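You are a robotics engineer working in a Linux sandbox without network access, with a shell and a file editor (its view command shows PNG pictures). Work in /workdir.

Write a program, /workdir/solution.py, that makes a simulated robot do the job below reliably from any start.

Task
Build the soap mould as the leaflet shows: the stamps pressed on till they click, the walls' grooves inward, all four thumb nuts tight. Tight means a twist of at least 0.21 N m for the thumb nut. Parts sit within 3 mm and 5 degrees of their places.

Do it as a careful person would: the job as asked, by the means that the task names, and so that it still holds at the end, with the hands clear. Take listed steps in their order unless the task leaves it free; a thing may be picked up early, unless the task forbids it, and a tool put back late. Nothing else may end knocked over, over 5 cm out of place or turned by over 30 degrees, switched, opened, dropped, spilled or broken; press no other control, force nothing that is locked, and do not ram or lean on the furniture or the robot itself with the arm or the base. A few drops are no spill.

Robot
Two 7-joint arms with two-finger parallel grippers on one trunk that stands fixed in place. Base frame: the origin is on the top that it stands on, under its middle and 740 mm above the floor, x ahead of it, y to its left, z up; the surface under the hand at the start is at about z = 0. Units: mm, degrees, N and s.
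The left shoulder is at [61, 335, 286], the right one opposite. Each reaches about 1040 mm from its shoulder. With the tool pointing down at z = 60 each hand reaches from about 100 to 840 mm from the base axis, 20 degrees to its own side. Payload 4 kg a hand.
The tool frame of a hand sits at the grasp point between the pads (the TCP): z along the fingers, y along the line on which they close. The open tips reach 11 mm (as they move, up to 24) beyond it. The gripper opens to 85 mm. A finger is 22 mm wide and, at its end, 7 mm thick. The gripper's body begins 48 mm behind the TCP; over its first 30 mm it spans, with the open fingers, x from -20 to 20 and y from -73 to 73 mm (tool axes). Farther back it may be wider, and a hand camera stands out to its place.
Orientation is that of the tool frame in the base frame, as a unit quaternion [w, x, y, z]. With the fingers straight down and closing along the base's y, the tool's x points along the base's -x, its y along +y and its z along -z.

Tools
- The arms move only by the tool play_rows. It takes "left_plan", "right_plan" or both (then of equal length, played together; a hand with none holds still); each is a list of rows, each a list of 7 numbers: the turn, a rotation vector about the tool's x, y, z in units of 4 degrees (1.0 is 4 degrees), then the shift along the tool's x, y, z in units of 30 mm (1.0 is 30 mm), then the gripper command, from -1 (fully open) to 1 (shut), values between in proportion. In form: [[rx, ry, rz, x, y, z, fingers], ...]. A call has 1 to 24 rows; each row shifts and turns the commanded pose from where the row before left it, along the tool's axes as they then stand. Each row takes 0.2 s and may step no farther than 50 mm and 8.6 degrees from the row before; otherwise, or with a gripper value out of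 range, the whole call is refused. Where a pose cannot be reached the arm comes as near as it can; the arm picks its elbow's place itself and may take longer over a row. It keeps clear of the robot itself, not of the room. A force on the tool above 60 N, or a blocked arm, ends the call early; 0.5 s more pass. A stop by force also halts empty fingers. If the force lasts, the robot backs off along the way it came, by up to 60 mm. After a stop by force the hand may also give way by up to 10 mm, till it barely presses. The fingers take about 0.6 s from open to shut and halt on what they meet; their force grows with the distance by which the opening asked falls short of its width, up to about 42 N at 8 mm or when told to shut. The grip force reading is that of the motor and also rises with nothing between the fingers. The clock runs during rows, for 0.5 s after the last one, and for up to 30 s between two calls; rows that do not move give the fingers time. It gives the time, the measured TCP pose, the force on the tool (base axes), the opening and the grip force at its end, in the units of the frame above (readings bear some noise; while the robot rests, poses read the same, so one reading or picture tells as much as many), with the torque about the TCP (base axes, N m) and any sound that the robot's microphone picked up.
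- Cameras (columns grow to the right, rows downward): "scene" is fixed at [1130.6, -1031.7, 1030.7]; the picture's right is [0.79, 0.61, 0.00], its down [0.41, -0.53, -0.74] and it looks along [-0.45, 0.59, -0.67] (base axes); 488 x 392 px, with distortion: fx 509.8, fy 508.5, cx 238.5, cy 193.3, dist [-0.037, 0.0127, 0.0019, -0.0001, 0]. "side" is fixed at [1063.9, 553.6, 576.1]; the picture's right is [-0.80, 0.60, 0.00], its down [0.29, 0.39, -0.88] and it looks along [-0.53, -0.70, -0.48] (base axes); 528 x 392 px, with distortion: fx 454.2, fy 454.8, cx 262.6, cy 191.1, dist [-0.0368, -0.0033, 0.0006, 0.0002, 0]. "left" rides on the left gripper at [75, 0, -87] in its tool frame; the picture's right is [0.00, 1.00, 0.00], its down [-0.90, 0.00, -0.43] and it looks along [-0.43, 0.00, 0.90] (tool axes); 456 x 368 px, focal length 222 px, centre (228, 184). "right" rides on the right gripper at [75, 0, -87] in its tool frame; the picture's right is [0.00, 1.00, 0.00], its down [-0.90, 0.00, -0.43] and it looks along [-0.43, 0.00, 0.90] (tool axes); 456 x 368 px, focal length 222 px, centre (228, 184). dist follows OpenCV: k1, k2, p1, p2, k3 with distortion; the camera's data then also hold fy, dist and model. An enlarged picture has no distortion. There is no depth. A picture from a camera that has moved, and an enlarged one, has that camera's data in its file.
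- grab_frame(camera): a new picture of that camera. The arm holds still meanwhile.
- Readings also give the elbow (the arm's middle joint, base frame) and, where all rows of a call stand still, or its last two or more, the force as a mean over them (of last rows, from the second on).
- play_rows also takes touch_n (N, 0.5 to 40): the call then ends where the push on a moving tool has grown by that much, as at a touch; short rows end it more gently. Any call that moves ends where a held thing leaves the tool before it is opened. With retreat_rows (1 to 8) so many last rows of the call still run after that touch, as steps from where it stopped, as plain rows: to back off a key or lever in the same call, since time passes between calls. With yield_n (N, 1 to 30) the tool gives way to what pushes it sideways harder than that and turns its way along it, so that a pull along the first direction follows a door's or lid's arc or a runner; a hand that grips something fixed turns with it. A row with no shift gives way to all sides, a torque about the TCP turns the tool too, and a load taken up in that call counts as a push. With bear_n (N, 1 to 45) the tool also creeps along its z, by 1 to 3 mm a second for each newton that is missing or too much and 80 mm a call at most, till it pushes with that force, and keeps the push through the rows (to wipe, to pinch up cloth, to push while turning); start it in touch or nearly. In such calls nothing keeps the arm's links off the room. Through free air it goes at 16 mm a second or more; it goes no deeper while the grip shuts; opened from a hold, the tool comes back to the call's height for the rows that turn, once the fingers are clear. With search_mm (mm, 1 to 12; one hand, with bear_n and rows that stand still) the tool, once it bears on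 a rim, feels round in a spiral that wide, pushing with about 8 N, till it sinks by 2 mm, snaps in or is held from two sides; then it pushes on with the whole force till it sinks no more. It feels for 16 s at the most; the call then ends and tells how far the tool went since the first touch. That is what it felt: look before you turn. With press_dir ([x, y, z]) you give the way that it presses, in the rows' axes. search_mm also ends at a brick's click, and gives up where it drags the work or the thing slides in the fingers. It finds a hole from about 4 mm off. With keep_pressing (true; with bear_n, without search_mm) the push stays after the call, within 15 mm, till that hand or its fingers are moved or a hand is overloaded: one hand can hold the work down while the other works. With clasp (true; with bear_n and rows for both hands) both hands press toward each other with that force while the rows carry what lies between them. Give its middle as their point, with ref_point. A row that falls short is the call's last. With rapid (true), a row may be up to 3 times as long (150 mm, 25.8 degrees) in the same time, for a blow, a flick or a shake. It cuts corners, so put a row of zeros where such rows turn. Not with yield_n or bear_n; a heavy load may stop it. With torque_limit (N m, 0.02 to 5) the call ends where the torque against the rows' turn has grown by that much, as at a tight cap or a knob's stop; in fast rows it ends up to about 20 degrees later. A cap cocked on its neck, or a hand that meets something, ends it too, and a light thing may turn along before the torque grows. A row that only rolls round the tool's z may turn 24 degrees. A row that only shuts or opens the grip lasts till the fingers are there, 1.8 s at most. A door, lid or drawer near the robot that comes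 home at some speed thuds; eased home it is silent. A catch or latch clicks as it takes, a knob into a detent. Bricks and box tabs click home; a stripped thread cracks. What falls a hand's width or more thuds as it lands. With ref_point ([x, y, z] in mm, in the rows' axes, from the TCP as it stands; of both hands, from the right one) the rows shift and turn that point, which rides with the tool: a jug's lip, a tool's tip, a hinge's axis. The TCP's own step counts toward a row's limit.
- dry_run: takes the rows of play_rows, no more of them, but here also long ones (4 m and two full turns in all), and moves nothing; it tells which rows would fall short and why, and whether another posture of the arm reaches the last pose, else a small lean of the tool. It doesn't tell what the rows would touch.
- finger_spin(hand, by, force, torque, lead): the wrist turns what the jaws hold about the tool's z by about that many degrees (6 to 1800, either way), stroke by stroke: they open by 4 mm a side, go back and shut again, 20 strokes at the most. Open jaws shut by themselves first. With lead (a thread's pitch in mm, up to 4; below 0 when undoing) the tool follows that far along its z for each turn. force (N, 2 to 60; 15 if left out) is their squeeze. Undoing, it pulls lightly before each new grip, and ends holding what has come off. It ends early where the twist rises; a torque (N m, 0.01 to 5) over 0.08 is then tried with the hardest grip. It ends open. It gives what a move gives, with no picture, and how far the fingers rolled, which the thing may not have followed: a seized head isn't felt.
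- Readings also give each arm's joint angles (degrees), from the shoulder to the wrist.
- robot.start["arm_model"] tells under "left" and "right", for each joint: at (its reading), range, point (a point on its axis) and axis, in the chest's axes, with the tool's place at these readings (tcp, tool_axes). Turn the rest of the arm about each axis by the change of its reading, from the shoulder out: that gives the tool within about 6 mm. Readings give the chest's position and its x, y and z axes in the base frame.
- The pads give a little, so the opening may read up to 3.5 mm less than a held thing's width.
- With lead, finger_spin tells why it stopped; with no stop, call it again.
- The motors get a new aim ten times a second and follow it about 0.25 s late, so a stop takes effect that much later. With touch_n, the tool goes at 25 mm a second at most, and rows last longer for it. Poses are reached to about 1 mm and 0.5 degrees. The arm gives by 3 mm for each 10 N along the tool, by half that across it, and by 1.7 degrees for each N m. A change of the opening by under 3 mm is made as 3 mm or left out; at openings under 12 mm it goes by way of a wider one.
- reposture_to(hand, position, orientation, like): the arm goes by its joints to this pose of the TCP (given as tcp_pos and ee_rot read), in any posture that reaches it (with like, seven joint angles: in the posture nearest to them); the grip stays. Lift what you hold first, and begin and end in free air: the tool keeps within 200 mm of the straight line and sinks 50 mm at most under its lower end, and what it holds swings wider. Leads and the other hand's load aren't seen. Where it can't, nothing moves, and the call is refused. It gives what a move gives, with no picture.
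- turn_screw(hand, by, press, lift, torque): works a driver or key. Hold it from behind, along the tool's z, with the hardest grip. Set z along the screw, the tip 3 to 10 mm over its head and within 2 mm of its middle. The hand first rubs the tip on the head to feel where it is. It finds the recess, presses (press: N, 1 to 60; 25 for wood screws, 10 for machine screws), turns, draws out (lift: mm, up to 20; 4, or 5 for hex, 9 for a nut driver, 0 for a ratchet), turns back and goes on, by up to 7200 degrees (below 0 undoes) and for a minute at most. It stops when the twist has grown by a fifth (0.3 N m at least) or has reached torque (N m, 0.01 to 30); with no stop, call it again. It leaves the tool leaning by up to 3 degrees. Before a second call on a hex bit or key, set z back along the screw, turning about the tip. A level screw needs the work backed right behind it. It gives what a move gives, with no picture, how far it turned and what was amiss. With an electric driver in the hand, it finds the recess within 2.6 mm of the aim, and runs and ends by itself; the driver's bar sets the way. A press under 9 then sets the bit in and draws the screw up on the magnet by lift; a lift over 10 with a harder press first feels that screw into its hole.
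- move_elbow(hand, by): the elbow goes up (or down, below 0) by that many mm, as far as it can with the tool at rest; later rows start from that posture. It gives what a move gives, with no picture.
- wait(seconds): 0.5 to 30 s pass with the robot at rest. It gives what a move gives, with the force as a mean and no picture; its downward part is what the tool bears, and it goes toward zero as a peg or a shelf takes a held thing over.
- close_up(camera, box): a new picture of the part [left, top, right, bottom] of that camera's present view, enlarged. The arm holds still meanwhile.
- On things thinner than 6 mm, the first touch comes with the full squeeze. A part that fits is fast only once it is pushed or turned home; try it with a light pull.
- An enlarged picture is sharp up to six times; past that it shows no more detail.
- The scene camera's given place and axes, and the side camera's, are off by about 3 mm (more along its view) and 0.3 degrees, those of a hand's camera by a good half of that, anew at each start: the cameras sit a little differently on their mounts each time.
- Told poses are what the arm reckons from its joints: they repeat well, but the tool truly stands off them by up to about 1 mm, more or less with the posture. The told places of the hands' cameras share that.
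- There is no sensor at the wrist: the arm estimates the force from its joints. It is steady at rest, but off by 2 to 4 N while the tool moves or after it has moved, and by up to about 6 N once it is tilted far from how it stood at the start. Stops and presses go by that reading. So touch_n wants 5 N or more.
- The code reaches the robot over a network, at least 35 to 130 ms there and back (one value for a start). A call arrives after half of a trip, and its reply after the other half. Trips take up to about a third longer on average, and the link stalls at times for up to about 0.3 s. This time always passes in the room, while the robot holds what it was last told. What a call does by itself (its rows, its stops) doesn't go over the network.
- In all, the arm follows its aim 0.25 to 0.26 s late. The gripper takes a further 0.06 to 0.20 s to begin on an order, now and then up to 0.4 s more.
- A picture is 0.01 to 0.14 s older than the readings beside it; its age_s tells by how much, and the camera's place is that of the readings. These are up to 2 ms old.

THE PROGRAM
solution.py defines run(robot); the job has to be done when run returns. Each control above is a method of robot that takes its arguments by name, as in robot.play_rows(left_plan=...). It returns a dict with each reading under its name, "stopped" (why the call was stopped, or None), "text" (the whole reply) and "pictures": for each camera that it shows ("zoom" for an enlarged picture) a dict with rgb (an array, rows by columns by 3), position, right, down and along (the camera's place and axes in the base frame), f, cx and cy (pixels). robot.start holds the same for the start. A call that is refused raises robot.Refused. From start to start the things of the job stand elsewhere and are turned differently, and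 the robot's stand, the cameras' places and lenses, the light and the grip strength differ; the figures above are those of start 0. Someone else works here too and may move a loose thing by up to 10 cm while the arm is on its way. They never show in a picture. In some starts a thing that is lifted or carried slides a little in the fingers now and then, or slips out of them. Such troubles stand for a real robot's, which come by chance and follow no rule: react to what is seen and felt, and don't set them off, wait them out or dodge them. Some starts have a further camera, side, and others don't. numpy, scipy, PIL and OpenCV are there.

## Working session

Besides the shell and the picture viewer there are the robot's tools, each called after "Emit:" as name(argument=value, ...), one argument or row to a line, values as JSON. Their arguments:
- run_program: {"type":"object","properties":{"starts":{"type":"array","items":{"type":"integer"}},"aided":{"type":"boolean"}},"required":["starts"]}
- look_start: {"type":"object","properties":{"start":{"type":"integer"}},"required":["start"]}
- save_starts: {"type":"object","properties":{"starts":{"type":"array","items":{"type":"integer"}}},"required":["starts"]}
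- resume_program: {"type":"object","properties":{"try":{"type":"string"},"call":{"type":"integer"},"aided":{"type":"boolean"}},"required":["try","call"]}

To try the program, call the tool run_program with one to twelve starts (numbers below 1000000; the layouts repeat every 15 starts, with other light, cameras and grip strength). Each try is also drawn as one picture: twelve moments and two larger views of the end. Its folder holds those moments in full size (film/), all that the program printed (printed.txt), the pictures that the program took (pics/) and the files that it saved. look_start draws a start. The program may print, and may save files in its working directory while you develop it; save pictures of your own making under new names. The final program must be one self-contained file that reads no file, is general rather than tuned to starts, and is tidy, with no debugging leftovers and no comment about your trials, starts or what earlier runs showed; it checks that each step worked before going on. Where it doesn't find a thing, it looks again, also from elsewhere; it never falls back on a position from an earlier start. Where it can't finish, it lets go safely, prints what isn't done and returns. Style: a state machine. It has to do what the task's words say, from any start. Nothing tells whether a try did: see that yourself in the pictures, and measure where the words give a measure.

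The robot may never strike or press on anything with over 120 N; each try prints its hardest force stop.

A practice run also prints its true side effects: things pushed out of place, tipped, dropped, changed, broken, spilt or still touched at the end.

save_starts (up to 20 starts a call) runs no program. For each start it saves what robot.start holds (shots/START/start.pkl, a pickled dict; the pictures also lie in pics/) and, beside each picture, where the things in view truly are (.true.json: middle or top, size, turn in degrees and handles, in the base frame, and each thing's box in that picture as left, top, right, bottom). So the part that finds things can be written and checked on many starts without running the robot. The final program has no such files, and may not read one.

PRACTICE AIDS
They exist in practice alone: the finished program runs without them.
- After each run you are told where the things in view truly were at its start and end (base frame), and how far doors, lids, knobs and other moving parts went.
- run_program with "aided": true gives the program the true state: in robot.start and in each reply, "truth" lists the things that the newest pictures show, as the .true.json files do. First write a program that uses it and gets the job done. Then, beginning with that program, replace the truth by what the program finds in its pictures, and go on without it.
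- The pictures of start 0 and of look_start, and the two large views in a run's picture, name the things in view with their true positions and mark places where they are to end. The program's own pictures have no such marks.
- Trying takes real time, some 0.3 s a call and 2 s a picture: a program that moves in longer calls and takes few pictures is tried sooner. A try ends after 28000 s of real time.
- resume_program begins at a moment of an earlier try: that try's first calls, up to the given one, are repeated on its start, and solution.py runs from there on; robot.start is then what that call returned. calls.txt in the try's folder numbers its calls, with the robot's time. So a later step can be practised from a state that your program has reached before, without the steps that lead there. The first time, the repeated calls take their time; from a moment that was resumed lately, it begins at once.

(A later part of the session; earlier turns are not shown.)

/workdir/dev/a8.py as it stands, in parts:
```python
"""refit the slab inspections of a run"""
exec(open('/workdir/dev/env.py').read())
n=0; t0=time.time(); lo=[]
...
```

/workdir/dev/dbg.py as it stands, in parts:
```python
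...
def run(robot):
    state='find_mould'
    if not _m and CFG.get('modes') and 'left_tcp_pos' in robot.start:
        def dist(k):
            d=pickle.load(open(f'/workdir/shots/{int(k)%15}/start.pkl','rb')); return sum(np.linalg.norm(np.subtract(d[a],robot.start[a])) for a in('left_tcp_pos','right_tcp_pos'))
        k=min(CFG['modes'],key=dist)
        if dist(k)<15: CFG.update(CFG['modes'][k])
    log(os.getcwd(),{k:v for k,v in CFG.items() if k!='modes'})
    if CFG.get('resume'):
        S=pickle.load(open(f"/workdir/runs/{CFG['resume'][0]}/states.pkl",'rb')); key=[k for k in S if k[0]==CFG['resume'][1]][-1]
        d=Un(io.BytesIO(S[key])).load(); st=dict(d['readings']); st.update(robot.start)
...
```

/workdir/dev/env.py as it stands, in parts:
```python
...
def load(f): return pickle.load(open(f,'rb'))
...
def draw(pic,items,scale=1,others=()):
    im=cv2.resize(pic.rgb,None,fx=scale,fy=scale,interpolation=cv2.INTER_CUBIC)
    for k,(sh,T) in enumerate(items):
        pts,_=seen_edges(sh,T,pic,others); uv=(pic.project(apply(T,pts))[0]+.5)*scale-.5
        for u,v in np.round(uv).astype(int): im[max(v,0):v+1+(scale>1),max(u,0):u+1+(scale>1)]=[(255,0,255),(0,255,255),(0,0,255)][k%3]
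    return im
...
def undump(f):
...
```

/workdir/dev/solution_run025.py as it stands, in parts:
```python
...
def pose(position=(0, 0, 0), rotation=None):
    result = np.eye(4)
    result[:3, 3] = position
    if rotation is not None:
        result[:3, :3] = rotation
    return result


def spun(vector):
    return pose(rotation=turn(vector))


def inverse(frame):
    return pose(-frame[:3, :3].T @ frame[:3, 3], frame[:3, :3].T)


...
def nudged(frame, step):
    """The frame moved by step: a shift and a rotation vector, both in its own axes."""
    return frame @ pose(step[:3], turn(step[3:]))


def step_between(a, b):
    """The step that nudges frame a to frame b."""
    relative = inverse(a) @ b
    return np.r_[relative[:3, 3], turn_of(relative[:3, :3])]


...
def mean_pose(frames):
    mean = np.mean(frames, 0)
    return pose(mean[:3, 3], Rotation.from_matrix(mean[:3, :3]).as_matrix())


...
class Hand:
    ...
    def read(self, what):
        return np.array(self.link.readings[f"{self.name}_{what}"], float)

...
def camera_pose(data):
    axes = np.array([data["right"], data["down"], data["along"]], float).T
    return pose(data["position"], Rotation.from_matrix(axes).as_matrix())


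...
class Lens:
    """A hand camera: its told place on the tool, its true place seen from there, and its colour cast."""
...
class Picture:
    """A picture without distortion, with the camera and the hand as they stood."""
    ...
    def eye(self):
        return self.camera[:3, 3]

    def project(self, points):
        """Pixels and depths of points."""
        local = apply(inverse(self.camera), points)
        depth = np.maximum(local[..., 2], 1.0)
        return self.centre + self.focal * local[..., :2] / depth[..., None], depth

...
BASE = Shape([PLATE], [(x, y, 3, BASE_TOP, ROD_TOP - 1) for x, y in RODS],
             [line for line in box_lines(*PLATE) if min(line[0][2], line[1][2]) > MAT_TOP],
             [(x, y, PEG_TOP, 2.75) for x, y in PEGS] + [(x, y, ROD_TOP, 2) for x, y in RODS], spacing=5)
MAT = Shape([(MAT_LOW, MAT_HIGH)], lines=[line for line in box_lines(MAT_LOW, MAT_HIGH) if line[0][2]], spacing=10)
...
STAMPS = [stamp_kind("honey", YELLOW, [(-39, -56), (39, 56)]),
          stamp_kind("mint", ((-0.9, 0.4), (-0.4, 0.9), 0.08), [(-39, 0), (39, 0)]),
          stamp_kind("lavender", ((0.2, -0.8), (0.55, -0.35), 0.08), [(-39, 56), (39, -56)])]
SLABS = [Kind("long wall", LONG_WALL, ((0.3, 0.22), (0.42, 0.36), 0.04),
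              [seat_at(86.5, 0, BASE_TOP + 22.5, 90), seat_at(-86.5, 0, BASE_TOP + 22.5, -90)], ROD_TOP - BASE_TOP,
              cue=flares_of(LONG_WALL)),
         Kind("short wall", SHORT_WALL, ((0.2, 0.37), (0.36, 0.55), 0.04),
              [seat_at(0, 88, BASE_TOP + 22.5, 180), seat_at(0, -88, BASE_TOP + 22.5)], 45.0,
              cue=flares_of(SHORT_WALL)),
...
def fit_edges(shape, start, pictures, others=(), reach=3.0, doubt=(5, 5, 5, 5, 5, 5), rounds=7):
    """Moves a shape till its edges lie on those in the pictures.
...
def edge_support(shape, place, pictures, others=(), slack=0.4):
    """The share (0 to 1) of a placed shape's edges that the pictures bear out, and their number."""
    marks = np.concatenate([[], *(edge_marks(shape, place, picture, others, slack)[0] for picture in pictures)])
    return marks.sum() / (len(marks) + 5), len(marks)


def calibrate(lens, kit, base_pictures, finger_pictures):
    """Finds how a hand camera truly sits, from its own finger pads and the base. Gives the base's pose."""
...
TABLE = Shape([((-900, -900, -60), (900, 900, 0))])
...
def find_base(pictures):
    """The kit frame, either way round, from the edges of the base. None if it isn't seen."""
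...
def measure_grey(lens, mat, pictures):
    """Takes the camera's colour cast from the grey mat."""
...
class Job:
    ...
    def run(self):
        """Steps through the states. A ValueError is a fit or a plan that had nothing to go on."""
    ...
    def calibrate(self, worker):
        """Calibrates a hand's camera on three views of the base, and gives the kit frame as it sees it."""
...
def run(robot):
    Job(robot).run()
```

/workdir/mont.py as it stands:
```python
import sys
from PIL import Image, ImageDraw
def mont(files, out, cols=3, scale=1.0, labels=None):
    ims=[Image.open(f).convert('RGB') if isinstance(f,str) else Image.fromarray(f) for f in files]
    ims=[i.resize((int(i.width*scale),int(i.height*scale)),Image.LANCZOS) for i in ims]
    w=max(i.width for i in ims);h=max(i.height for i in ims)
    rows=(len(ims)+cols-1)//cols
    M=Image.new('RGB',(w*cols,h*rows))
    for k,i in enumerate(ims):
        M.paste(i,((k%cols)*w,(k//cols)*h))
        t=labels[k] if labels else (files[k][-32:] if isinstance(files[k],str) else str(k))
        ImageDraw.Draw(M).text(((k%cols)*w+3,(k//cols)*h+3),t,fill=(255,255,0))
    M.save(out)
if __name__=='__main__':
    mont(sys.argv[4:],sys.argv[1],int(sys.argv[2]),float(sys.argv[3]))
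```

View /workdir/v/a.png

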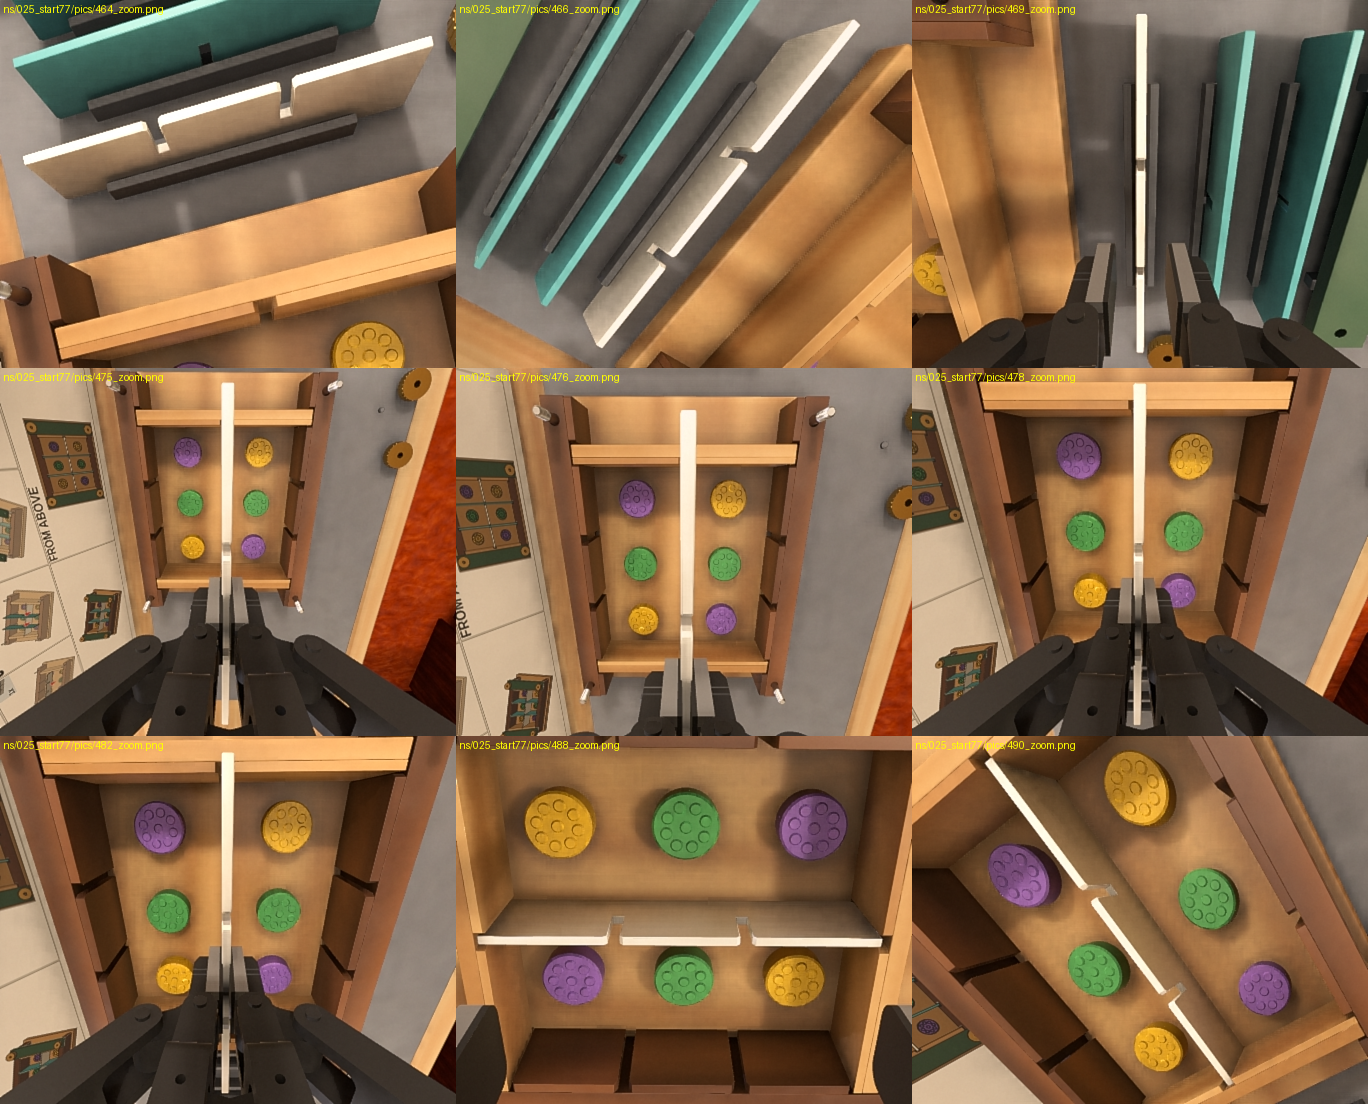

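```bash
cd /workdir; cat dev/env.py; cat > dev/re.py <<'E'
"""pictures of a clean run, calibrated"""
exec(open('/workdir/dev/env.py').read())
import json
class Run:
    def __init__(s,run):
        s.dir=f'/workdir/runs/{run}/pics'; st=load(f"/workdir/shots/{int(run.split('start')[1])%15}/start.pkl")
        s.ns=sorted(int(f.split('/')[-1].split('_')[0]) for f in glob.glob(s.dir+'/*_zoom.png')); s.lens={}
        for h in('left','right'):
            w,x,y,z=st[h+'_ee_rot']; s.lens[h]=Lens(s.data(0,h),pose(st[h+'_tcp_pos'],Rotation.from_quat([x,y,z,w]).as_matrix()))
        fs=[i for i,n in enumerate(s.ns[:20]) if s.data(n)['f']>900]
        kit=find_base([s.pic(n,'right') for n in s.ns[fs[0]-5:fs[0]-3]]); ps=[s.pic(n,'right') for n in s.ns[:fs[0]-3]]
        kit=max((kit,kit@spun(Z*180)),key=lambda m:edge_support(MAT,m,ps,slack=4)[0]); ks=[]
        for h,i in(('right',fs[0]),('left',fs[2])):
            ps=[s.pic(n,h) for n in s.ns[i-3:i+2]]; ks.append(calibrate(s.lens[h],kit,ps[:3],ps[3:])); measure_grey(s.lens[h],ks[-1],ps[:3])
        s.mat=mean_pose(ks)
    def data(s,n,c='zoom'):
        d=json.load(open(f'{s.dir}/{n:03d}_{c}.json')); d['rgb']=cv2.imread(f'{s.dir}/{n:03d}_{c}.png')[...,::-1].copy(); return d
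    def pic(s,n,h,opening=85.2):
        d=s.data(n); return Picture(d,s.lens[h],camera_pose(d)@inverse(s.lens[h].mount),opening)
E
mv dev/re.py dev/rerun.py; cat > /tmp/c1.py <<'E'
exec(open('/workdir/dev/rerun.py').read())
R=Run('025_start77'); print([ (h,l.mount[:3,3],step_between(np.eye(4),l.fix)) for h,l in R.lens.items()], R.mat[:3,3])
kit=R.mat
ins=lambda kit:[(k.shape,kit@s) for k in (*STAMPS,*SLABS[:2]) for s in k.seats]
kit=fit_edges(BASE,kit,[R.pic(476,'left',4)],ins(kit),3,(2,2,.2,.02,.02,.5)); print(kit[:3,3])
others=[(TABLE,R.mat),(MAT,R.mat),(BASE,kit)]+ins(kit)
ps=[R.pic(n,'left') for n in (488,490)]; k=SLABS[2]; T=kit@k.seats[0]
print(edge_support(k.shape,T,ps,others))
F=fit_edges(k.shape,T,ps,others,2.5,(2,2,2,2,2,2)); print(step_between(T,F),edge_support(k.shape,F,ps,others))
E
timeout 200 python3 -u /tmp/c1.py; python3 - <<'E'
import glob,re,collections
D=collections.defaultdict(list)
for f in glob.glob('/workdir/runs/02[34]_start*/log.txt'):
    k=None
    for l in open(f):
        m=re.match(r'\[.*\] confirm (.*) (left|right)',l)
        if m: k=m.group(1)
        m=re.search(r'confirm d.* support ([\d.]+)/\d+ \[(.*)\] tilt (\d+)',l)
        if m: D[k].append((float(m.group(1)),int(m.group(3)),float(m.group(2).split()[2])))
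for k,v in D.items(): print(k,len(v),'support',sorted(a for a,_,_ in v)[:5],'tilt',sorted(b for _,b,_ in v)[-8:],'z',min(c for *_,c in v),max(c for *_,c in v))
E
```

```text
import glob,pickle,sys,json,time
sys.path.insert(0,'/workdir')
from mont import mont
for _f in sorted(glob.glob('/workdir/src/[0-9]*.py')): exec(compile(open(_f).read(),_f,'exec'))
np.set_printoptions(precision=2, suppress=True, linewidth=200)
def load(f): return pickle.load(open(f,'rb'))
def mklens(m):
    l=Lens(dict(right=X,down=Y,along=Z,position=0*X,f=222.5,cx=228,cy=184,rgb=np.zeros((368,456,3))),np.eye(4)); l.mount=m; return l
def survey(run):
    d=load(f'/workdir/runs/{run}/survey.pkl')
    d['lens']={n:mklens(m) for n,m in d['mount'].items()}
    for p in d['pics']: p['pic']=Picture(p['data'],d['lens'][p['hand']],p['tool'],p['opening'])
    b=[t for t in d['truth'] if 'base' in t['name']][0]
    d['kit']=pose(np.array(b['centre'])*[1,1,0],turn(Z*(b['yaw']-90)))
    return d
def draw(pic,items,scale=1,others=()):
    im=cv2.resize(pic.rgb,None,fx=scale,fy=scale,interpolation=cv2.INTER_CUBIC)
    for k,(sh,T) in enumerate(items):
        pts,_=seen_edges(sh,T,pic,others); uv=(pic.project(apply(T,pts))[0]+.5)*scale-.5
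        for u,v in np.round(uv).astype(int): im[max(v,0):v+1+(scale>1),max(u,0):u+1+(scale>1)]=[(255,0,255),(0,255,255),(0,0,255)][k%3]
    return im
def rawpic(f):
    d=load(f); C=camera_pose(d); M=pose([75,0,-87],turn([-20,-20,88.45])); return Picture(d,mklens(M),C@inverse(M),85)
RUNS=[f'008_start{s}' for s in (0,7,8,9,12,13)]
def calibrated(run):
    d=survey(run); Ks=[]
    for n in('right','left'):
        ps=[p for p in d['pics'] if p['hand']==n]
        Ks.append(calibrate(d['lens'][n],d['kit'],[p['pic'] for p in ps if p['tag']!='finger'],[p['pic'] for p in ps if p['tag']=='finger']))
    d['K']=mean_pose(Ks); d['views']=[p['pic'] for p in d['pics'] if p['tag'] not in('finger','first')]; return d
DEBUG=[]
def match_truth(d,kind,T):
    key=kind.name.replace(' wall',' mould wall').replace(' stamp',' soap stamp')
    c=[(np.linalg.norm(np.array(t['centre'])-T[:3,3]),t) for t in d['truth'] if t['name']==key]
    return min(c,key=lambda e:e[0]) if c else (0,dict(tilt=-1,yaw=0))
KINDS={k.name:k for st in STEPS for k in st}
def undump(f):
    lenses={}
    def conv(o):
        if isinstance(o,tuple) and o and isinstance(o[0],str):
            if o[0]=='pic':
                key=o[2].tobytes()
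                if key not in lenses:
                    l=lenses[key]=mklens(o[2]); l.fix,l.grey=o[3],o[4]
                return Picture(o[1],lenses[key],o[5],o[6])
            if o[0]=='shape': return globals()[o[1][0]] if isinstance(o[1],list) else Shape(o[1])
            if o[0]=='kind': return KINDS[o[1]]
        if isinstance(o,(list,tuple)): return [conv(x) for x in o]
        return o
    return {a:conv(b) for a,b in load(f).items()}
[('left', array([  74.8,   -1.5, -122.1]), array([-2.61,  1.06, -1.57, -0.22, -0.21, -0.06])), ('right', array([ -8.5 , -12.48, -35.48]), array([-0.95,  1.64,  0.32, -0.06, -0.04, -0.01]))] [485.47   6.18  -0.05]
[485.92   8.05  -0.05]
(np.float64(0.23060297731669738), 395)
[-0.45 -0.25 -1.24  0.05  0.22  0.07] (np.float64(0.5460997887641165), 383)
long wall 46 support [0.81, 0.82, 0.82, 0.83, 0.83] tilt [0, 0, 0, 0, 0, 0, 0, 0] z 53.9 55.4
short wall 46 support [0.76, 0.77, 0.78, 0.8, 0.8] tilt [0, 0, 0, 0, 0, 0, 0, 0] z 54.1 55.7
long divider 23 support [0.7, 0.73, 0.75, 0.75, 0.76] tilt [0, 0, 0, 0, 0, 0, 3, 3] z 52.3 53.8
cross divider 46 support [0.85, 0.86, 0.86, 0.86, 0.87] tilt [0, 0, 0, 0, 0, 1, 1, 1] z 52.6 53.8
clamp bar 45 support [0.82, 0.82, 0.83, 0.83, 0.83] tilt [1, 1, 1, 1, 1, 1, 1, 1] z 81.9 83.9
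thumb nut 96 support [0.67, 0.73, 0.75, 0.75, 0.76] tilt [1, 1, 1, 1, 1, 1, 1, 1] z 97.7 100.1
```

```bash
cd /workdir; sed -i "s/Lens(s.data(0,h),/Lens(st['pictures'][h],/" dev/rerun.py; cat >> /tmp/c1.py <<'E'
rng=np.random.default_rng(0)
for i in range(14):
    T0=nudged(T,np.r_[rng.normal(0,.6,3),0,0,0]); F=fit_edges(k.shape,T0,ps,others,2.5,(2,2,2,2,2,2)); print(step_between(T,T0)[:3],step_between(T,F),round(edge_support(k.shape,F,ps,others)[0],2))
F=fit_edges(k.shape,T,ps,others,2.5,(2,2,2,2,2,2))
mont([draw(p,[(k.shape,t)],2,others) for t in (T,F) for p in ps],'/workdir/v/a.png',2,0.8,['']*4)
E
timeout 200 python3 -u /tmp/c1.py
```

```text
[('left', array([ 76.2,   2.1, -86.9]), array([-3.62,  3.04, -2.17,  0.02, -0.08, -0.02])), ('right', array([ 75.43,  -0.05, -87.45]), array([-2.3 ,  1.98,  0.93,  0.03,  0.14,  0.07]))] [485.46   6.18   0.14]
[483.6    8.11   0.14]
(np.float64(0.13318142798922722), 433)
[-1.    0.15 -1.4   3.79  0.58  0.31] (np.float64(0.434752319474123), 393)
[ 0.08 -0.08  0.38] [-1.67 -0.27  3.62 -1.37  1.5   0.82] 0.35
[ 0.06 -0.32  0.22] [-0.62 -1.13  1.23  3.91  0.1   0.09] 0.51
[ 0.78  0.57 -0.42] [-0.74  1.12  0.99 -1.32 -1.21 -0.61] 0.3
[-0.76 -0.37  0.02] [-1.48 -0.5  -0.25  3.61  1.55  0.76] 0.45
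[-1.4  -0.13 -0.75] [-1.82  0.1  -1.57  3.42  0.57  0.31] 0.43
[-0.44 -0.33 -0.19] [-1.37 -1.89 -0.28 -0.17  1.54  0.81] 0.5
[ 0.25  0.63 -0.08] [-1.22  1.04  1.   -1.49 -1.27 -0.64] 0.32
[ 0.82 -0.4   0.21] [-0.6  -1.12  1.23  3.93  0.11  0.09] 0.51
[ 0.54  0.06 -0.45] [-0.57 -0.92 -1.88  0.28 -0.04  0.02] 0.44
[-0.55 -0.27  0.13] [-1.52 -0.39 -0.29  3.83  1.57  0.77] 0.46
[-0.61 -0.13 -0.1 ] [-1.48 -0.33 -0.34  3.94  1.57  0.77] 0.46
[0.32 0.13 0.21] [-1.38  0.24  2.65 -1.37  0.76  0.43] 0.33
[-0.39 -0.08  0.47] [-1.68 -0.26  3.64 -1.33  1.5   0.82] 0.35
[ 0.9  -0.76  0.91] [-0.63 -2.53  1.1  -0.    0.1   0.11] 0.54
```

View /workdir/v/a.png

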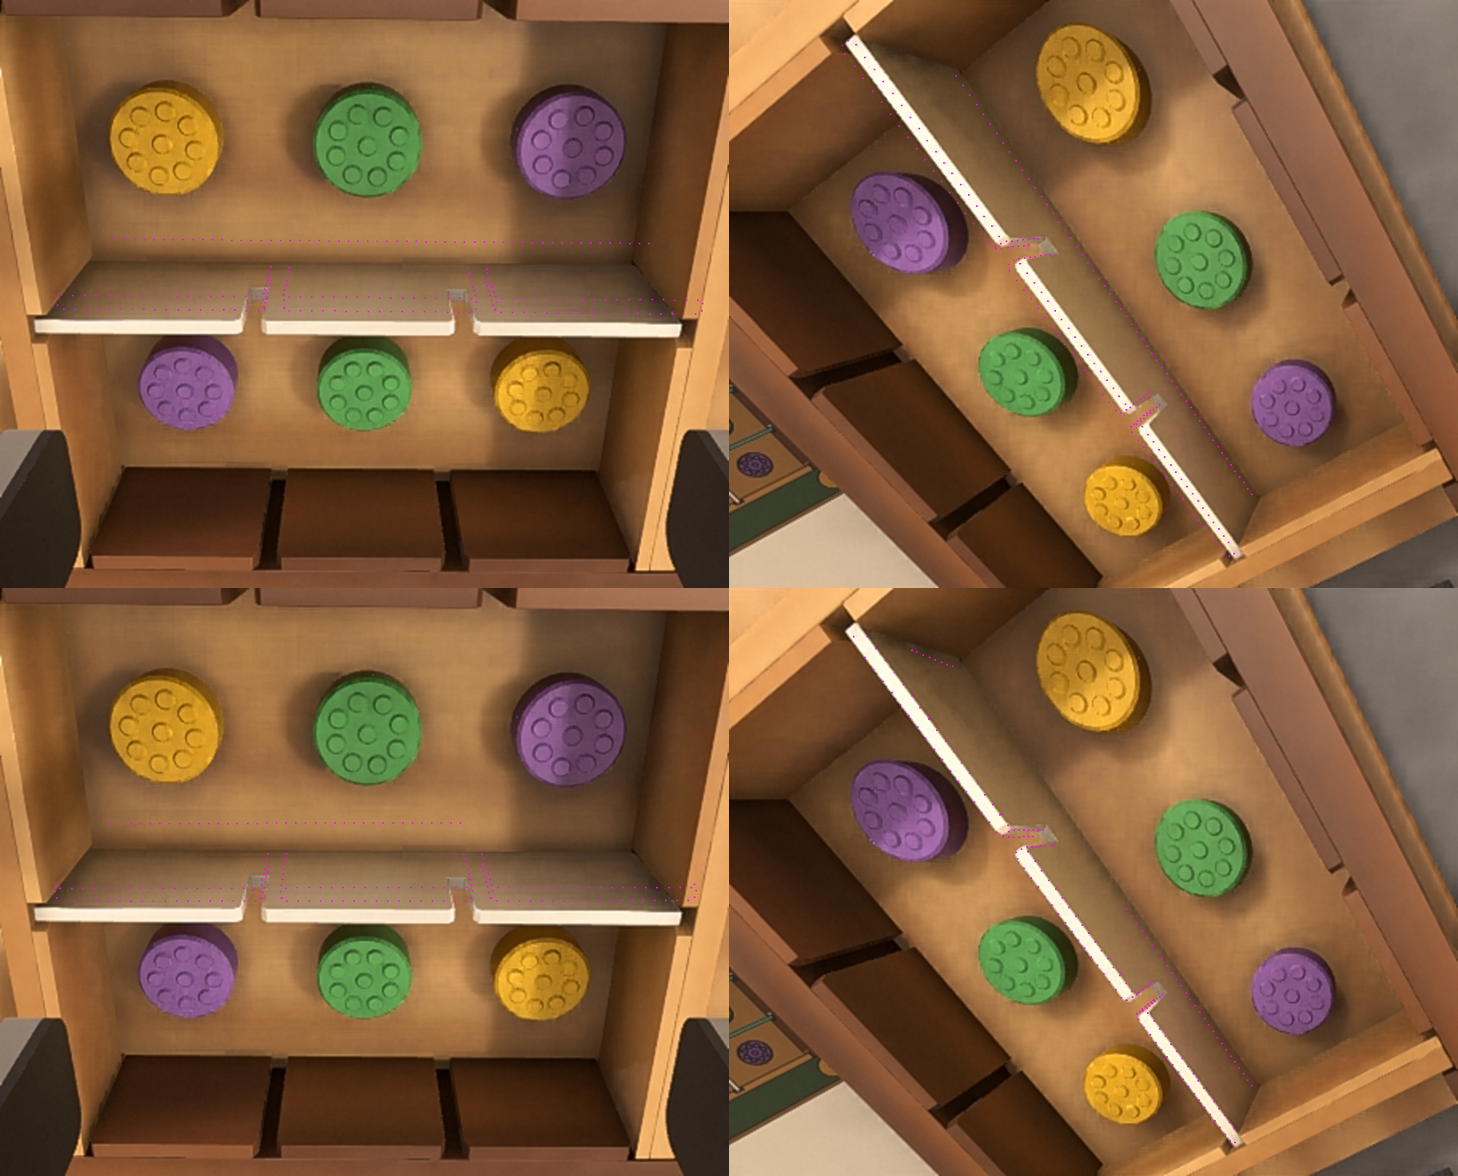

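```bash
cd /workdir; sed -i "s/R.pic(476,'left'/R.pic(476,'right'/; s/R.pic(n,'left')/R.pic(n,'right')/" /tmp/c1.py; timeout 200 python3 -u /tmp/c1.py; grep -h " cal " runs/02[34]*/log.txt | sed 's/\] \[.*//' | awk '{print}' | tr -s ' ' | tr '\n' ';' | cut -c1-2600
```

```text
[('left', array([ 76.2,   2.1, -86.9]), array([-3.62,  3.04, -2.17,  0.02, -0.08, -0.02])), ('right', array([ 75.43,  -0.05, -87.45]), array([-2.3 ,  1.98,  0.93,  0.03,  0.14,  0.07]))] [485.46   6.18   0.14]
[486.98   7.2    0.14]
(np.float64(0.16298150765093875), 432)
[-1.92  0.72  0.33 -2.81  0.06  0.12] (np.float64(0.48191709596222965), 445)
[ 0.08 -0.08  0.38] [-1.47  0.09  2.7  -1.31 -1.59 -0.77] 0.46
[ 0.06 -0.32  0.22] [-2.22 -1.29  0.4   2.74  0.02  0.1 ] 0.72
[ 0.78  0.57 -0.42] [ 1.82  0.75  0.33 -2.77  0.08  0.12] 0.42
[-0.76 -0.37  0.02] [-2.23 -1.29  0.4   2.73  0.02  0.1 ] 0.72
[-1.4  -0.13 -0.75] [-2.01  0.   -3.71  0.68  0.04  0.11] 0.63
[-0.44 -0.33 -0.19] [-2.2  -1.3   0.4   2.72  0.02  0.1 ] 0.72
[ 0.25  0.63 -0.08] [-1.84  0.72  0.33 -2.81  0.05  0.12] 0.48
[ 0.82 -0.4   0.21] [ 1.96 -1.26  0.43  2.81  0.04  0.1 ] 0.59
[ 0.54  0.06 -0.45] [-2.09 -0.42 -2.   -2.9   1.59 -0.6 ] 0.43
[-0.55 -0.27  0.13] [-2.22 -1.29  0.4   2.74  0.02  0.1 ] 0.72
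[-0.61 -0.13 -0.1 ] [-2.18 -0.49 -2.11 -2.95  1.53 -0.57] 0.43
[0.32 0.13 0.21] [-1.84  0.73  0.33 -2.81  0.06  0.12] 0.49
[-0.39 -0.08  0.47] [-2.16 -0.49  4.38 -0.55  0.03  0.09] 0.6
[ 0.9  -0.76  0.91] [ 1.79 -1.27  0.43  2.8   0.04  0.11] 0.6
 cal right [-0.57 0.14 -1.63 -0.25 -0.09 0.06; cal left [-1.14 1.03 1.57 0.07 0.06 0.07; cal right [ 0.47 -1.29 -0.66 0.02 -0.03 -0.09; cal left [-1.64 2.01 -2.14 0.12 0.05 0. ; cal right [ 1.3 1.79 -0.52 -0.02 0.01 -0.08; cal left [-1.91 0.94 -3.88 0. -0.06 -0.02; cal right [ 1.93 -0.25 2.68 -0.02 0.04 -0.03; cal left [-1.34 0.04 0.15 0.07 -0.03 -0.04; cal right [ 0.37 0.51 -2.72 0.06 -0.01 -0.02; cal left [-2.57 2.52 0.21 0.07 -0.08 0.02; cal right [ 0.93 -0.18 -0.51 -0.11 0.04 -0.05; cal left [-0.36 1.15 1.21 0.11 -0.05 -0.11; cal right [ 0.53 -0.51 1.33 -0.13 0.06 0.08; cal left [-2.6 2.07 -1.78 0.03 0.06 0.13; cal right [-1.02 0.37 0.44 0. -0.09 -0.03; cal left [-1.93 1.02 -2.07 0.27 -0.06 -0.04; cal right [-0.87 0.71 -0.35 -0.1 -0.25 -0.18; cal left [-1.71 0.66 -0.84 0.08 -0.08 0.02; cal right [-0.53 -1.83 -4.3 0.13 -0.03 0.02; cal left [-2.4 3.33 3.61 -0.02 -0.17 0.01; cal right [ 1.08 -0.15 -3.95 0.13 0.06 0.09; cal left [-1.14 3.09 1.86 -0.04 0.2 0.1 ; cal right [ 0.17 -0.19 0.41 0.2 -0. -0.01; cal left [-3.04 2.14 -1.93 0.02 -0.13 -0.01; cal right [ 3.69 2.32 -2.09 -0.06 -0.03 -0.06; cal left [-1.98 2.22 -2.04 -0.05 0.04 0.12; cal right [ 1.05 0.9 -0.66 0.07 0.05 0.04; cal left [-0.83 1.12 -1.61 -0.14 -0.09 -0.02; cal right [-0.88 -1.31 -1.2 -0.08 0.01 0.04; cal left [-1.47 1.48 1.07 -0.09 0.03 0.08; cal right [-1.63 0.12 -1.48 0.11 0.07 0.03; cal left [-3.57 1.18 -1.35 -0.06 0.1 0.05; cal right [ 1.23 1.77 0.63 0.05 0.03 -0.01; cal left [-1.59 1.5 -0.95 -0.19 0.01 0.1 ; cal right [ 0.04 -0.76 -1.58 -0.05 -0.09 -0. ; cal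 left [-1.94 1.03 -0.42 0. -0.06 0.03; cal right [ 0.46 -0.07 3.55 0.04 0.22 0.15; cal left [-2.57 1.94 -2.61 -0.13 0.02 0.14; cal right [-1.18 -0.43 1.69 -0.01 -0.05 -0.05; cal left [-3.83 1.17 2.25 -0.02 -0.09 0.05; cal right [ 0.95 -0.35 1.23 0.12 0.03 -0.06; cal left [-0.79 2.39 1.47 0.07 0.15 0.07; cal right [ 0.82 -1.29 -0.04 0.08 -0.15 -0.14; cal left [-0.31 0.58 -0.15 0.12 0.08 0.1 ; cal right [ 1.42 -0.18 2.44 -0.02 -0.13 -0.11; cal left [-0.33 2.6 -2.87 0.01 0.01 0.05; cal right [ 1.55 0.04 0.18 0.03 0.03 -0.03; cal left [-1.3 3.51 0.54 0.08 -0.02 -0.04;
```

```bash
cd /workdir; cat > dev/margins.py <<'E'
import glob,re,collections,sys
D=collections.defaultdict(list)
for f in glob.glob(f'/workdir/runs/{sys.argv[1]}_start*/log.txt'):
    k=st=None; s=f.split('start')[1].split('/')[0]
    for l in open(f):
        m=re.match(r'\[.*\] (\w+) (.*) (left|right)',l)
        if m: st,k=m.group(1),m.group(2).replace('honey ','').replace('mint ','').replace('lavender ','')
        m=re.search(r'(aim_at|look_at_mould|confirm) d\[(\d+).* support ([\d.]+)/',l) or re.search(r'(inspect) d\[(\d+)[^a-z]*[a-z ]+ ([\d.]+)',l) or re.search(r'(held|SIDE) d(\d+) ([\d.]+)',l)
        if m: D[m.group(1)+('/ho' if st=='hand_over' and m.group(1)=='aim_at' else '')].append((float(m.group(3)),k,s,m.group(2)))
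        m=re.search(r'(enter|lower) (True|False)',l)
        if m: D[m.group(1)].append((m.group(2)=='True',k,s,''))
for k,v in D.items():
    if k in('enter','lower'): print(k,len(v),'failed',collections.Counter(x[1] for x in v if not x[0]),[x for x in collections.Counter((x[1],x[2]) for x in v if not x[0]).items() if x[1]>1])
    else: print(k,len(v),' '.join(f'{a:.2f}({b} {c}:{d})' for a,b,c,d in sorted(v)[:8]))
E
python3 dev/margins.py 024
```

```text
inspect 234 0.70(long divider 66:117) 0.70(thumb nut 61:224) 0.71(long divider 72:110) 0.71(stamp 69:12) 0.71(thumb nut 61:180) 0.72(clamp bar 68:184) 0.72(stamp 70:38) 0.73(thumb nut 71:230)
aim_at 330 0.02(stamp 71:15) 0.73(stamp 65:20) 0.75(stamp 67:15) 0.78(thumb nut 68:236) 0.79(clamp bar 65:152) 0.79(clamp bar 71:179) 0.80(clamp bar 66:159) 0.80(clamp bar 73:182)
held 1189 0.45(long divider 60:133) 0.48(long wall 71:102) 0.50(long divider 60:121) 0.50(long wall 71:106) 0.50(long wall 71:109) 0.51(long divider 60:122) 0.51(long wall 69:101) 0.51(long wall 71:105)
look_at_mould 257 0.54(thumb nut 72:187) 0.57(thumb nut 70:212) 0.59(thumb nut 72:217) 0.61(thumb nut 73:232) 0.63(thumb nut 67:184) 0.65(long divider 65:125) 0.66(short wall 68:115) 0.66(thumb nut 71:240)
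enter 251 failed Counter({'stamp': 14, 'long divider': 2, 'long wall': 2, 'thumb nut': 1, 'short wall': 1, 'clamp bar': 1}) [(('stamp', '73'), 5), (('stamp', '65'), 2), (('stamp', '70'), 2), (('stamp', '71'), 3)]
lower 230 failed Counter({'stamp': 1, 'cross divider': 1}) []
confirm 204 0.67(thumb nut 61:244) 0.73(long divider 71:145) 0.73(thumb nut 61:222) 0.75(long divider 70:138) 0.75(thumb nut 61:196) 0.75(thumb nut 61:238) 0.76(long divider 72:126) 0.76(short wall 61:100)
SIDE 9 0.72(long divider 60:127) 0.76(long divider 60:137) 0.77(long wall 68:75) 0.78(long divider 72:116) 0.79(short wall 68:131) 0.85(long wall 69:96) 0.86(long wall 71:100) 0.90(long wall 73:113)
aim_at/ho 32 0.74(thumb nut 71:220) 0.76(long wall 61:81) 0.77(long wall 68:91) 0.77(long wall 73:111) 0.77(thumb nut 60:204) 0.77(thumb nut 72:200) 0.80(long wall 61:82) 0.80(long wall 73:110)
```

```bash
cd /workdir; grep -n -B6 -A1 "enter False" runs/024_start73/log.txt | grep -v "look_at_mould\|insert\|^--" | cut -c1-170 | head -48; echo; sed -n '/inspect long divider/,/confirm long divider/p' runs/024_start60/log.txt | cut -c1-200
```

```text
15-      held d6 0.91 0.4  
17-      held d7 0.92 0.1  
19-      held d9 0.94 0.0  
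20-      held d10 0.92 0.0  
21:    enter False 0.0 [-0.96 -1.06] [-0.6   0.21 -1.01  0.16  0.35 -0.02] [-0.5 -2.6  3.5]
22-[88 t176 r520 c50] carry lavender stamp right
40-      held d21 0.89 0.2  
42-      held d22 0.92 0.1  
44-      held d24 0.92 0.0  
45-      held d25 0.91 0.0  
46:    enter False 0.0 [-1.16 -1.08] [ 0.53  0.18 -1.12 -0.07 -0.23 -0.36] [-1.  -2.7  5. ]
47-[137 t258 r752 c57] carry lavender stamp right
82-      held d46 0.94 0.8  
84-      held d47 0.92 0.0  
86-      held d49 0.92 0.0  
87-      held d50 0.93 0.0  
88:    enter False 0.0 [-1.58 -1.56] [-0.35 -0.31 -1.57 -0.07 -0.12 -0.3 ] [-0.8 -2.4  4.1]
89-[217 t393 r1131 c69] carry mint stamp right
107-      held d61 0.90 0.2  
109-      held d62 0.92 0.2  
111-      held d64 0.91 0.0  
112-      held d65 0.91 0.0  
113:    enter False 0.0 [-1.15 -1.03] [ 0.57 -0.44 -1.09 -0.01 -0.24  0.11] [-1.4 -3.7  5.4]
114-[259 t462 r1330 c77] carry honey stamp right
139-      held d80 0.94 0.4  
141-      held d81 0.93 0.1  
143-      held d83 0.93 0.1  
144-      held d84 0.92 0.1  
145:    enter False 0.0 [-0.76 -0.87] [-0.54 -0.19 -0.82 -0.14  0.07  0.02] [-0.6 -1.6  4.9]
146-[327 t595 r1692 c90] carry honey stamp right
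243-      held d149 0.78 1.3 [-0.6  1.1 -0.6] 
245-    fitted [-0.1   0.56  0.02] [[-0.5, -0.6, 0.1], [0.0, 0.2, -0.0], [0.6, -0.4, -0.3], [-0.0, -0.7, -0.1]]
246-      held d151 0.69 0.8  
247-      held d152 0.81 14.7 [ 0.5 15.1  9.4] SLIP
248:    enter False 0.0 [-6.19 -6.46] [-0.42  0.58 -6.32 -0.09  0.09 -0.26] [0.3 0.9 0.4]
249-[540 t951 r2517 c117] carry long divider left

[413 t760 r2048 c111] inspect long divider right
    inspect d[114, 115] long divider 0.82 [  2.1 169.5  34.9] tilt 0 yaw 180.0
[418 t766 r2062 c112] pick long divider right
    pick ('right', 'grasp [ 4.  0. 26.] from 0 w4 c0', 'open', np.float64(20.0), 'lean', 0)
    aim_at d[116] support 0.84/244 [  2.1 169.6  34.8] tilt 0 yaw -179.9
[424 t777 r2084 c112] carry long divider right
      held d117 0.68 0.8  
[425 t777 r2086 c113] insert long divider right
      held d118 0.54 1.3 [ 0.5 -0.8  1. ] 
    look_at_mould d[119] support 0.70/124 [ 0.6  0.3 -0. ] tilt 0 yaw 0.0
    fitted [ 0.12 -0.43  0.09] [[-0.3, -0.3, -0.0], [0.6, -0.1, 0.2], [-0.3, 0.3, 0.0], [0.6, -0.2, -0.0]]
      held d120 0.61 17.6 [ 0.1 14.8 19.7] SLIP
[430 t785 r2111 c115] carry long divider right
      held d121 0.50 0.8  
[431 t785 r2116 c116] insert long divider right
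      held d122 0.51 1.1 [ 0.4 -0.8  0.9] 
    look_at_mould d[123] support 0.71/113 [-0.4 -0.2 -0. ] tilt 0 yaw 0.0
    fitted [ 0.04 -0.65  0.19] [[-0.4, -0.1, -0.1], [0.9, -0.0, 0.2], [-0.2, 0.3, 0.0], [0.6, -0.2, -0.0]]
      held d124 0.61 0.6  
      held d125 0.61 3.3 [-2.4 -1.7  2.2] SLIP
    enter False 0.0 [-6.08 -6.21] [-0.05  0.58 -6.14  0.17  0.05 -0.36] [-0.7 -0.9  0.8]
[443 t805 r2165 c119] carry long divider right
      held d126 0.62 3.2 [-2.3 -1.7  2.1] SLIP
    SIDE d127 0.72 [-1.5  0.1  0.7 -0.   0.2 -0.1]
      held d128 0.66 0.6  
[451 t825 r2225 c122] insert long divider right
      held d129 0.52 0.8  
    look_at_mould d[130] support 0.75/116 [ 0.1 -0.1 -0. ] tilt 0 yaw -0.0
    fitted [-0.03 -0.38  0.11] [[-0.2, -0.3, -0.0], [0.6, -0.3, 0.2], [-0.1, 0.2, 0.0], [0.6, -0.2, -0.0]]
      held d131 0.62 18.1 [ 1.  13.8 19.5] SLIP
[456 t834 r2248 c124] carry long divider right
      held d132 0.52 1.6 [-0.5 -1.9  0.6] 
[457 t834 r2252 c125] insert long divider right
      held d133 0.45 1.2 [-0.6 -0.9  1.5] 
    look_at_mould d[134] support 0.73/120 [0.4 0.3 0. ] tilt 0 yaw 0.0
    fitted [ 0.06 -0.22 -0.11] [[-0.4, -0.3, -0.1], [0.1, -0.1, 0.1], [-0.3, 0.3, -0.0], [0.6, -0.3, -0.1]]
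      held d135 0.67 8.2 [-0.7  7.   8.7] SLIP
[462 t842 r2271 c127] carry long divider right
      held d136 0.66 9.0 [-0.5  7.9  8.6] SLIP
    SIDE d137 0.76 [-0.   0.   0.1 -0.1 -0.  -0.1]
      held d138 0.69 0.2  
[470 t863 r2327 c130] insert long divider right
      held d139 0.54 1.8 [-0.7 -2.2  1. ] 
    look_at_mould d[140] support 0.74/119 [-0.2  0.1  0. ] tilt 0 yaw 0.0
    fitted [ 0.1  -0.49  0.06] [[-0.4, -0.3, -0.1], [0.6, -0.1, 0.1], [-0.4, 0.4, -0.0], [0.6, -0.3, -0.1]]
      held d141 0.52 1.8 [-0.6 -2.1  0.7] 
      held d142 0.53 0.8  
    enter True 0.9 [-6.23 -6.54] [ 0.08  0.32 -6.39 -0.06  0.1  -0.08] [-1.6  0.4  0.6]
    lower True [-0.16 -0.23 -0.61  0.21 -0.28 -0.08] [-1.9 -0.9  1.4]
[484 t892 r2404 c133] confirm long divider right
```

```bash
cd /workdir; cat > /tmp/c2.py <<'E'
exec(open('/workdir/dev/env.py').read())
ims=[]
for f in ('024_start60/p120','024_start60/p135','024_start73/p152'):
    d=undump(f'/workdir/runs/{f}_held.pkl'); p=d['picture']; p.jaw_margin=-2.5
    for T in (None,d['expected'],d['result'][1]):
        im=draw(p,[] if T is None else [(d['kind'].shape,T)],3); c=int(p.project(d['expected'][:3,3])[0][0]*3); ims.append(im[:,c-75:c+75])
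cv2.imwrite('/workdir/v/a.png',np.concatenate(ims,1)[...,::-1])
E
python3 /tmp/c2.py
```

```text
(no output)
```

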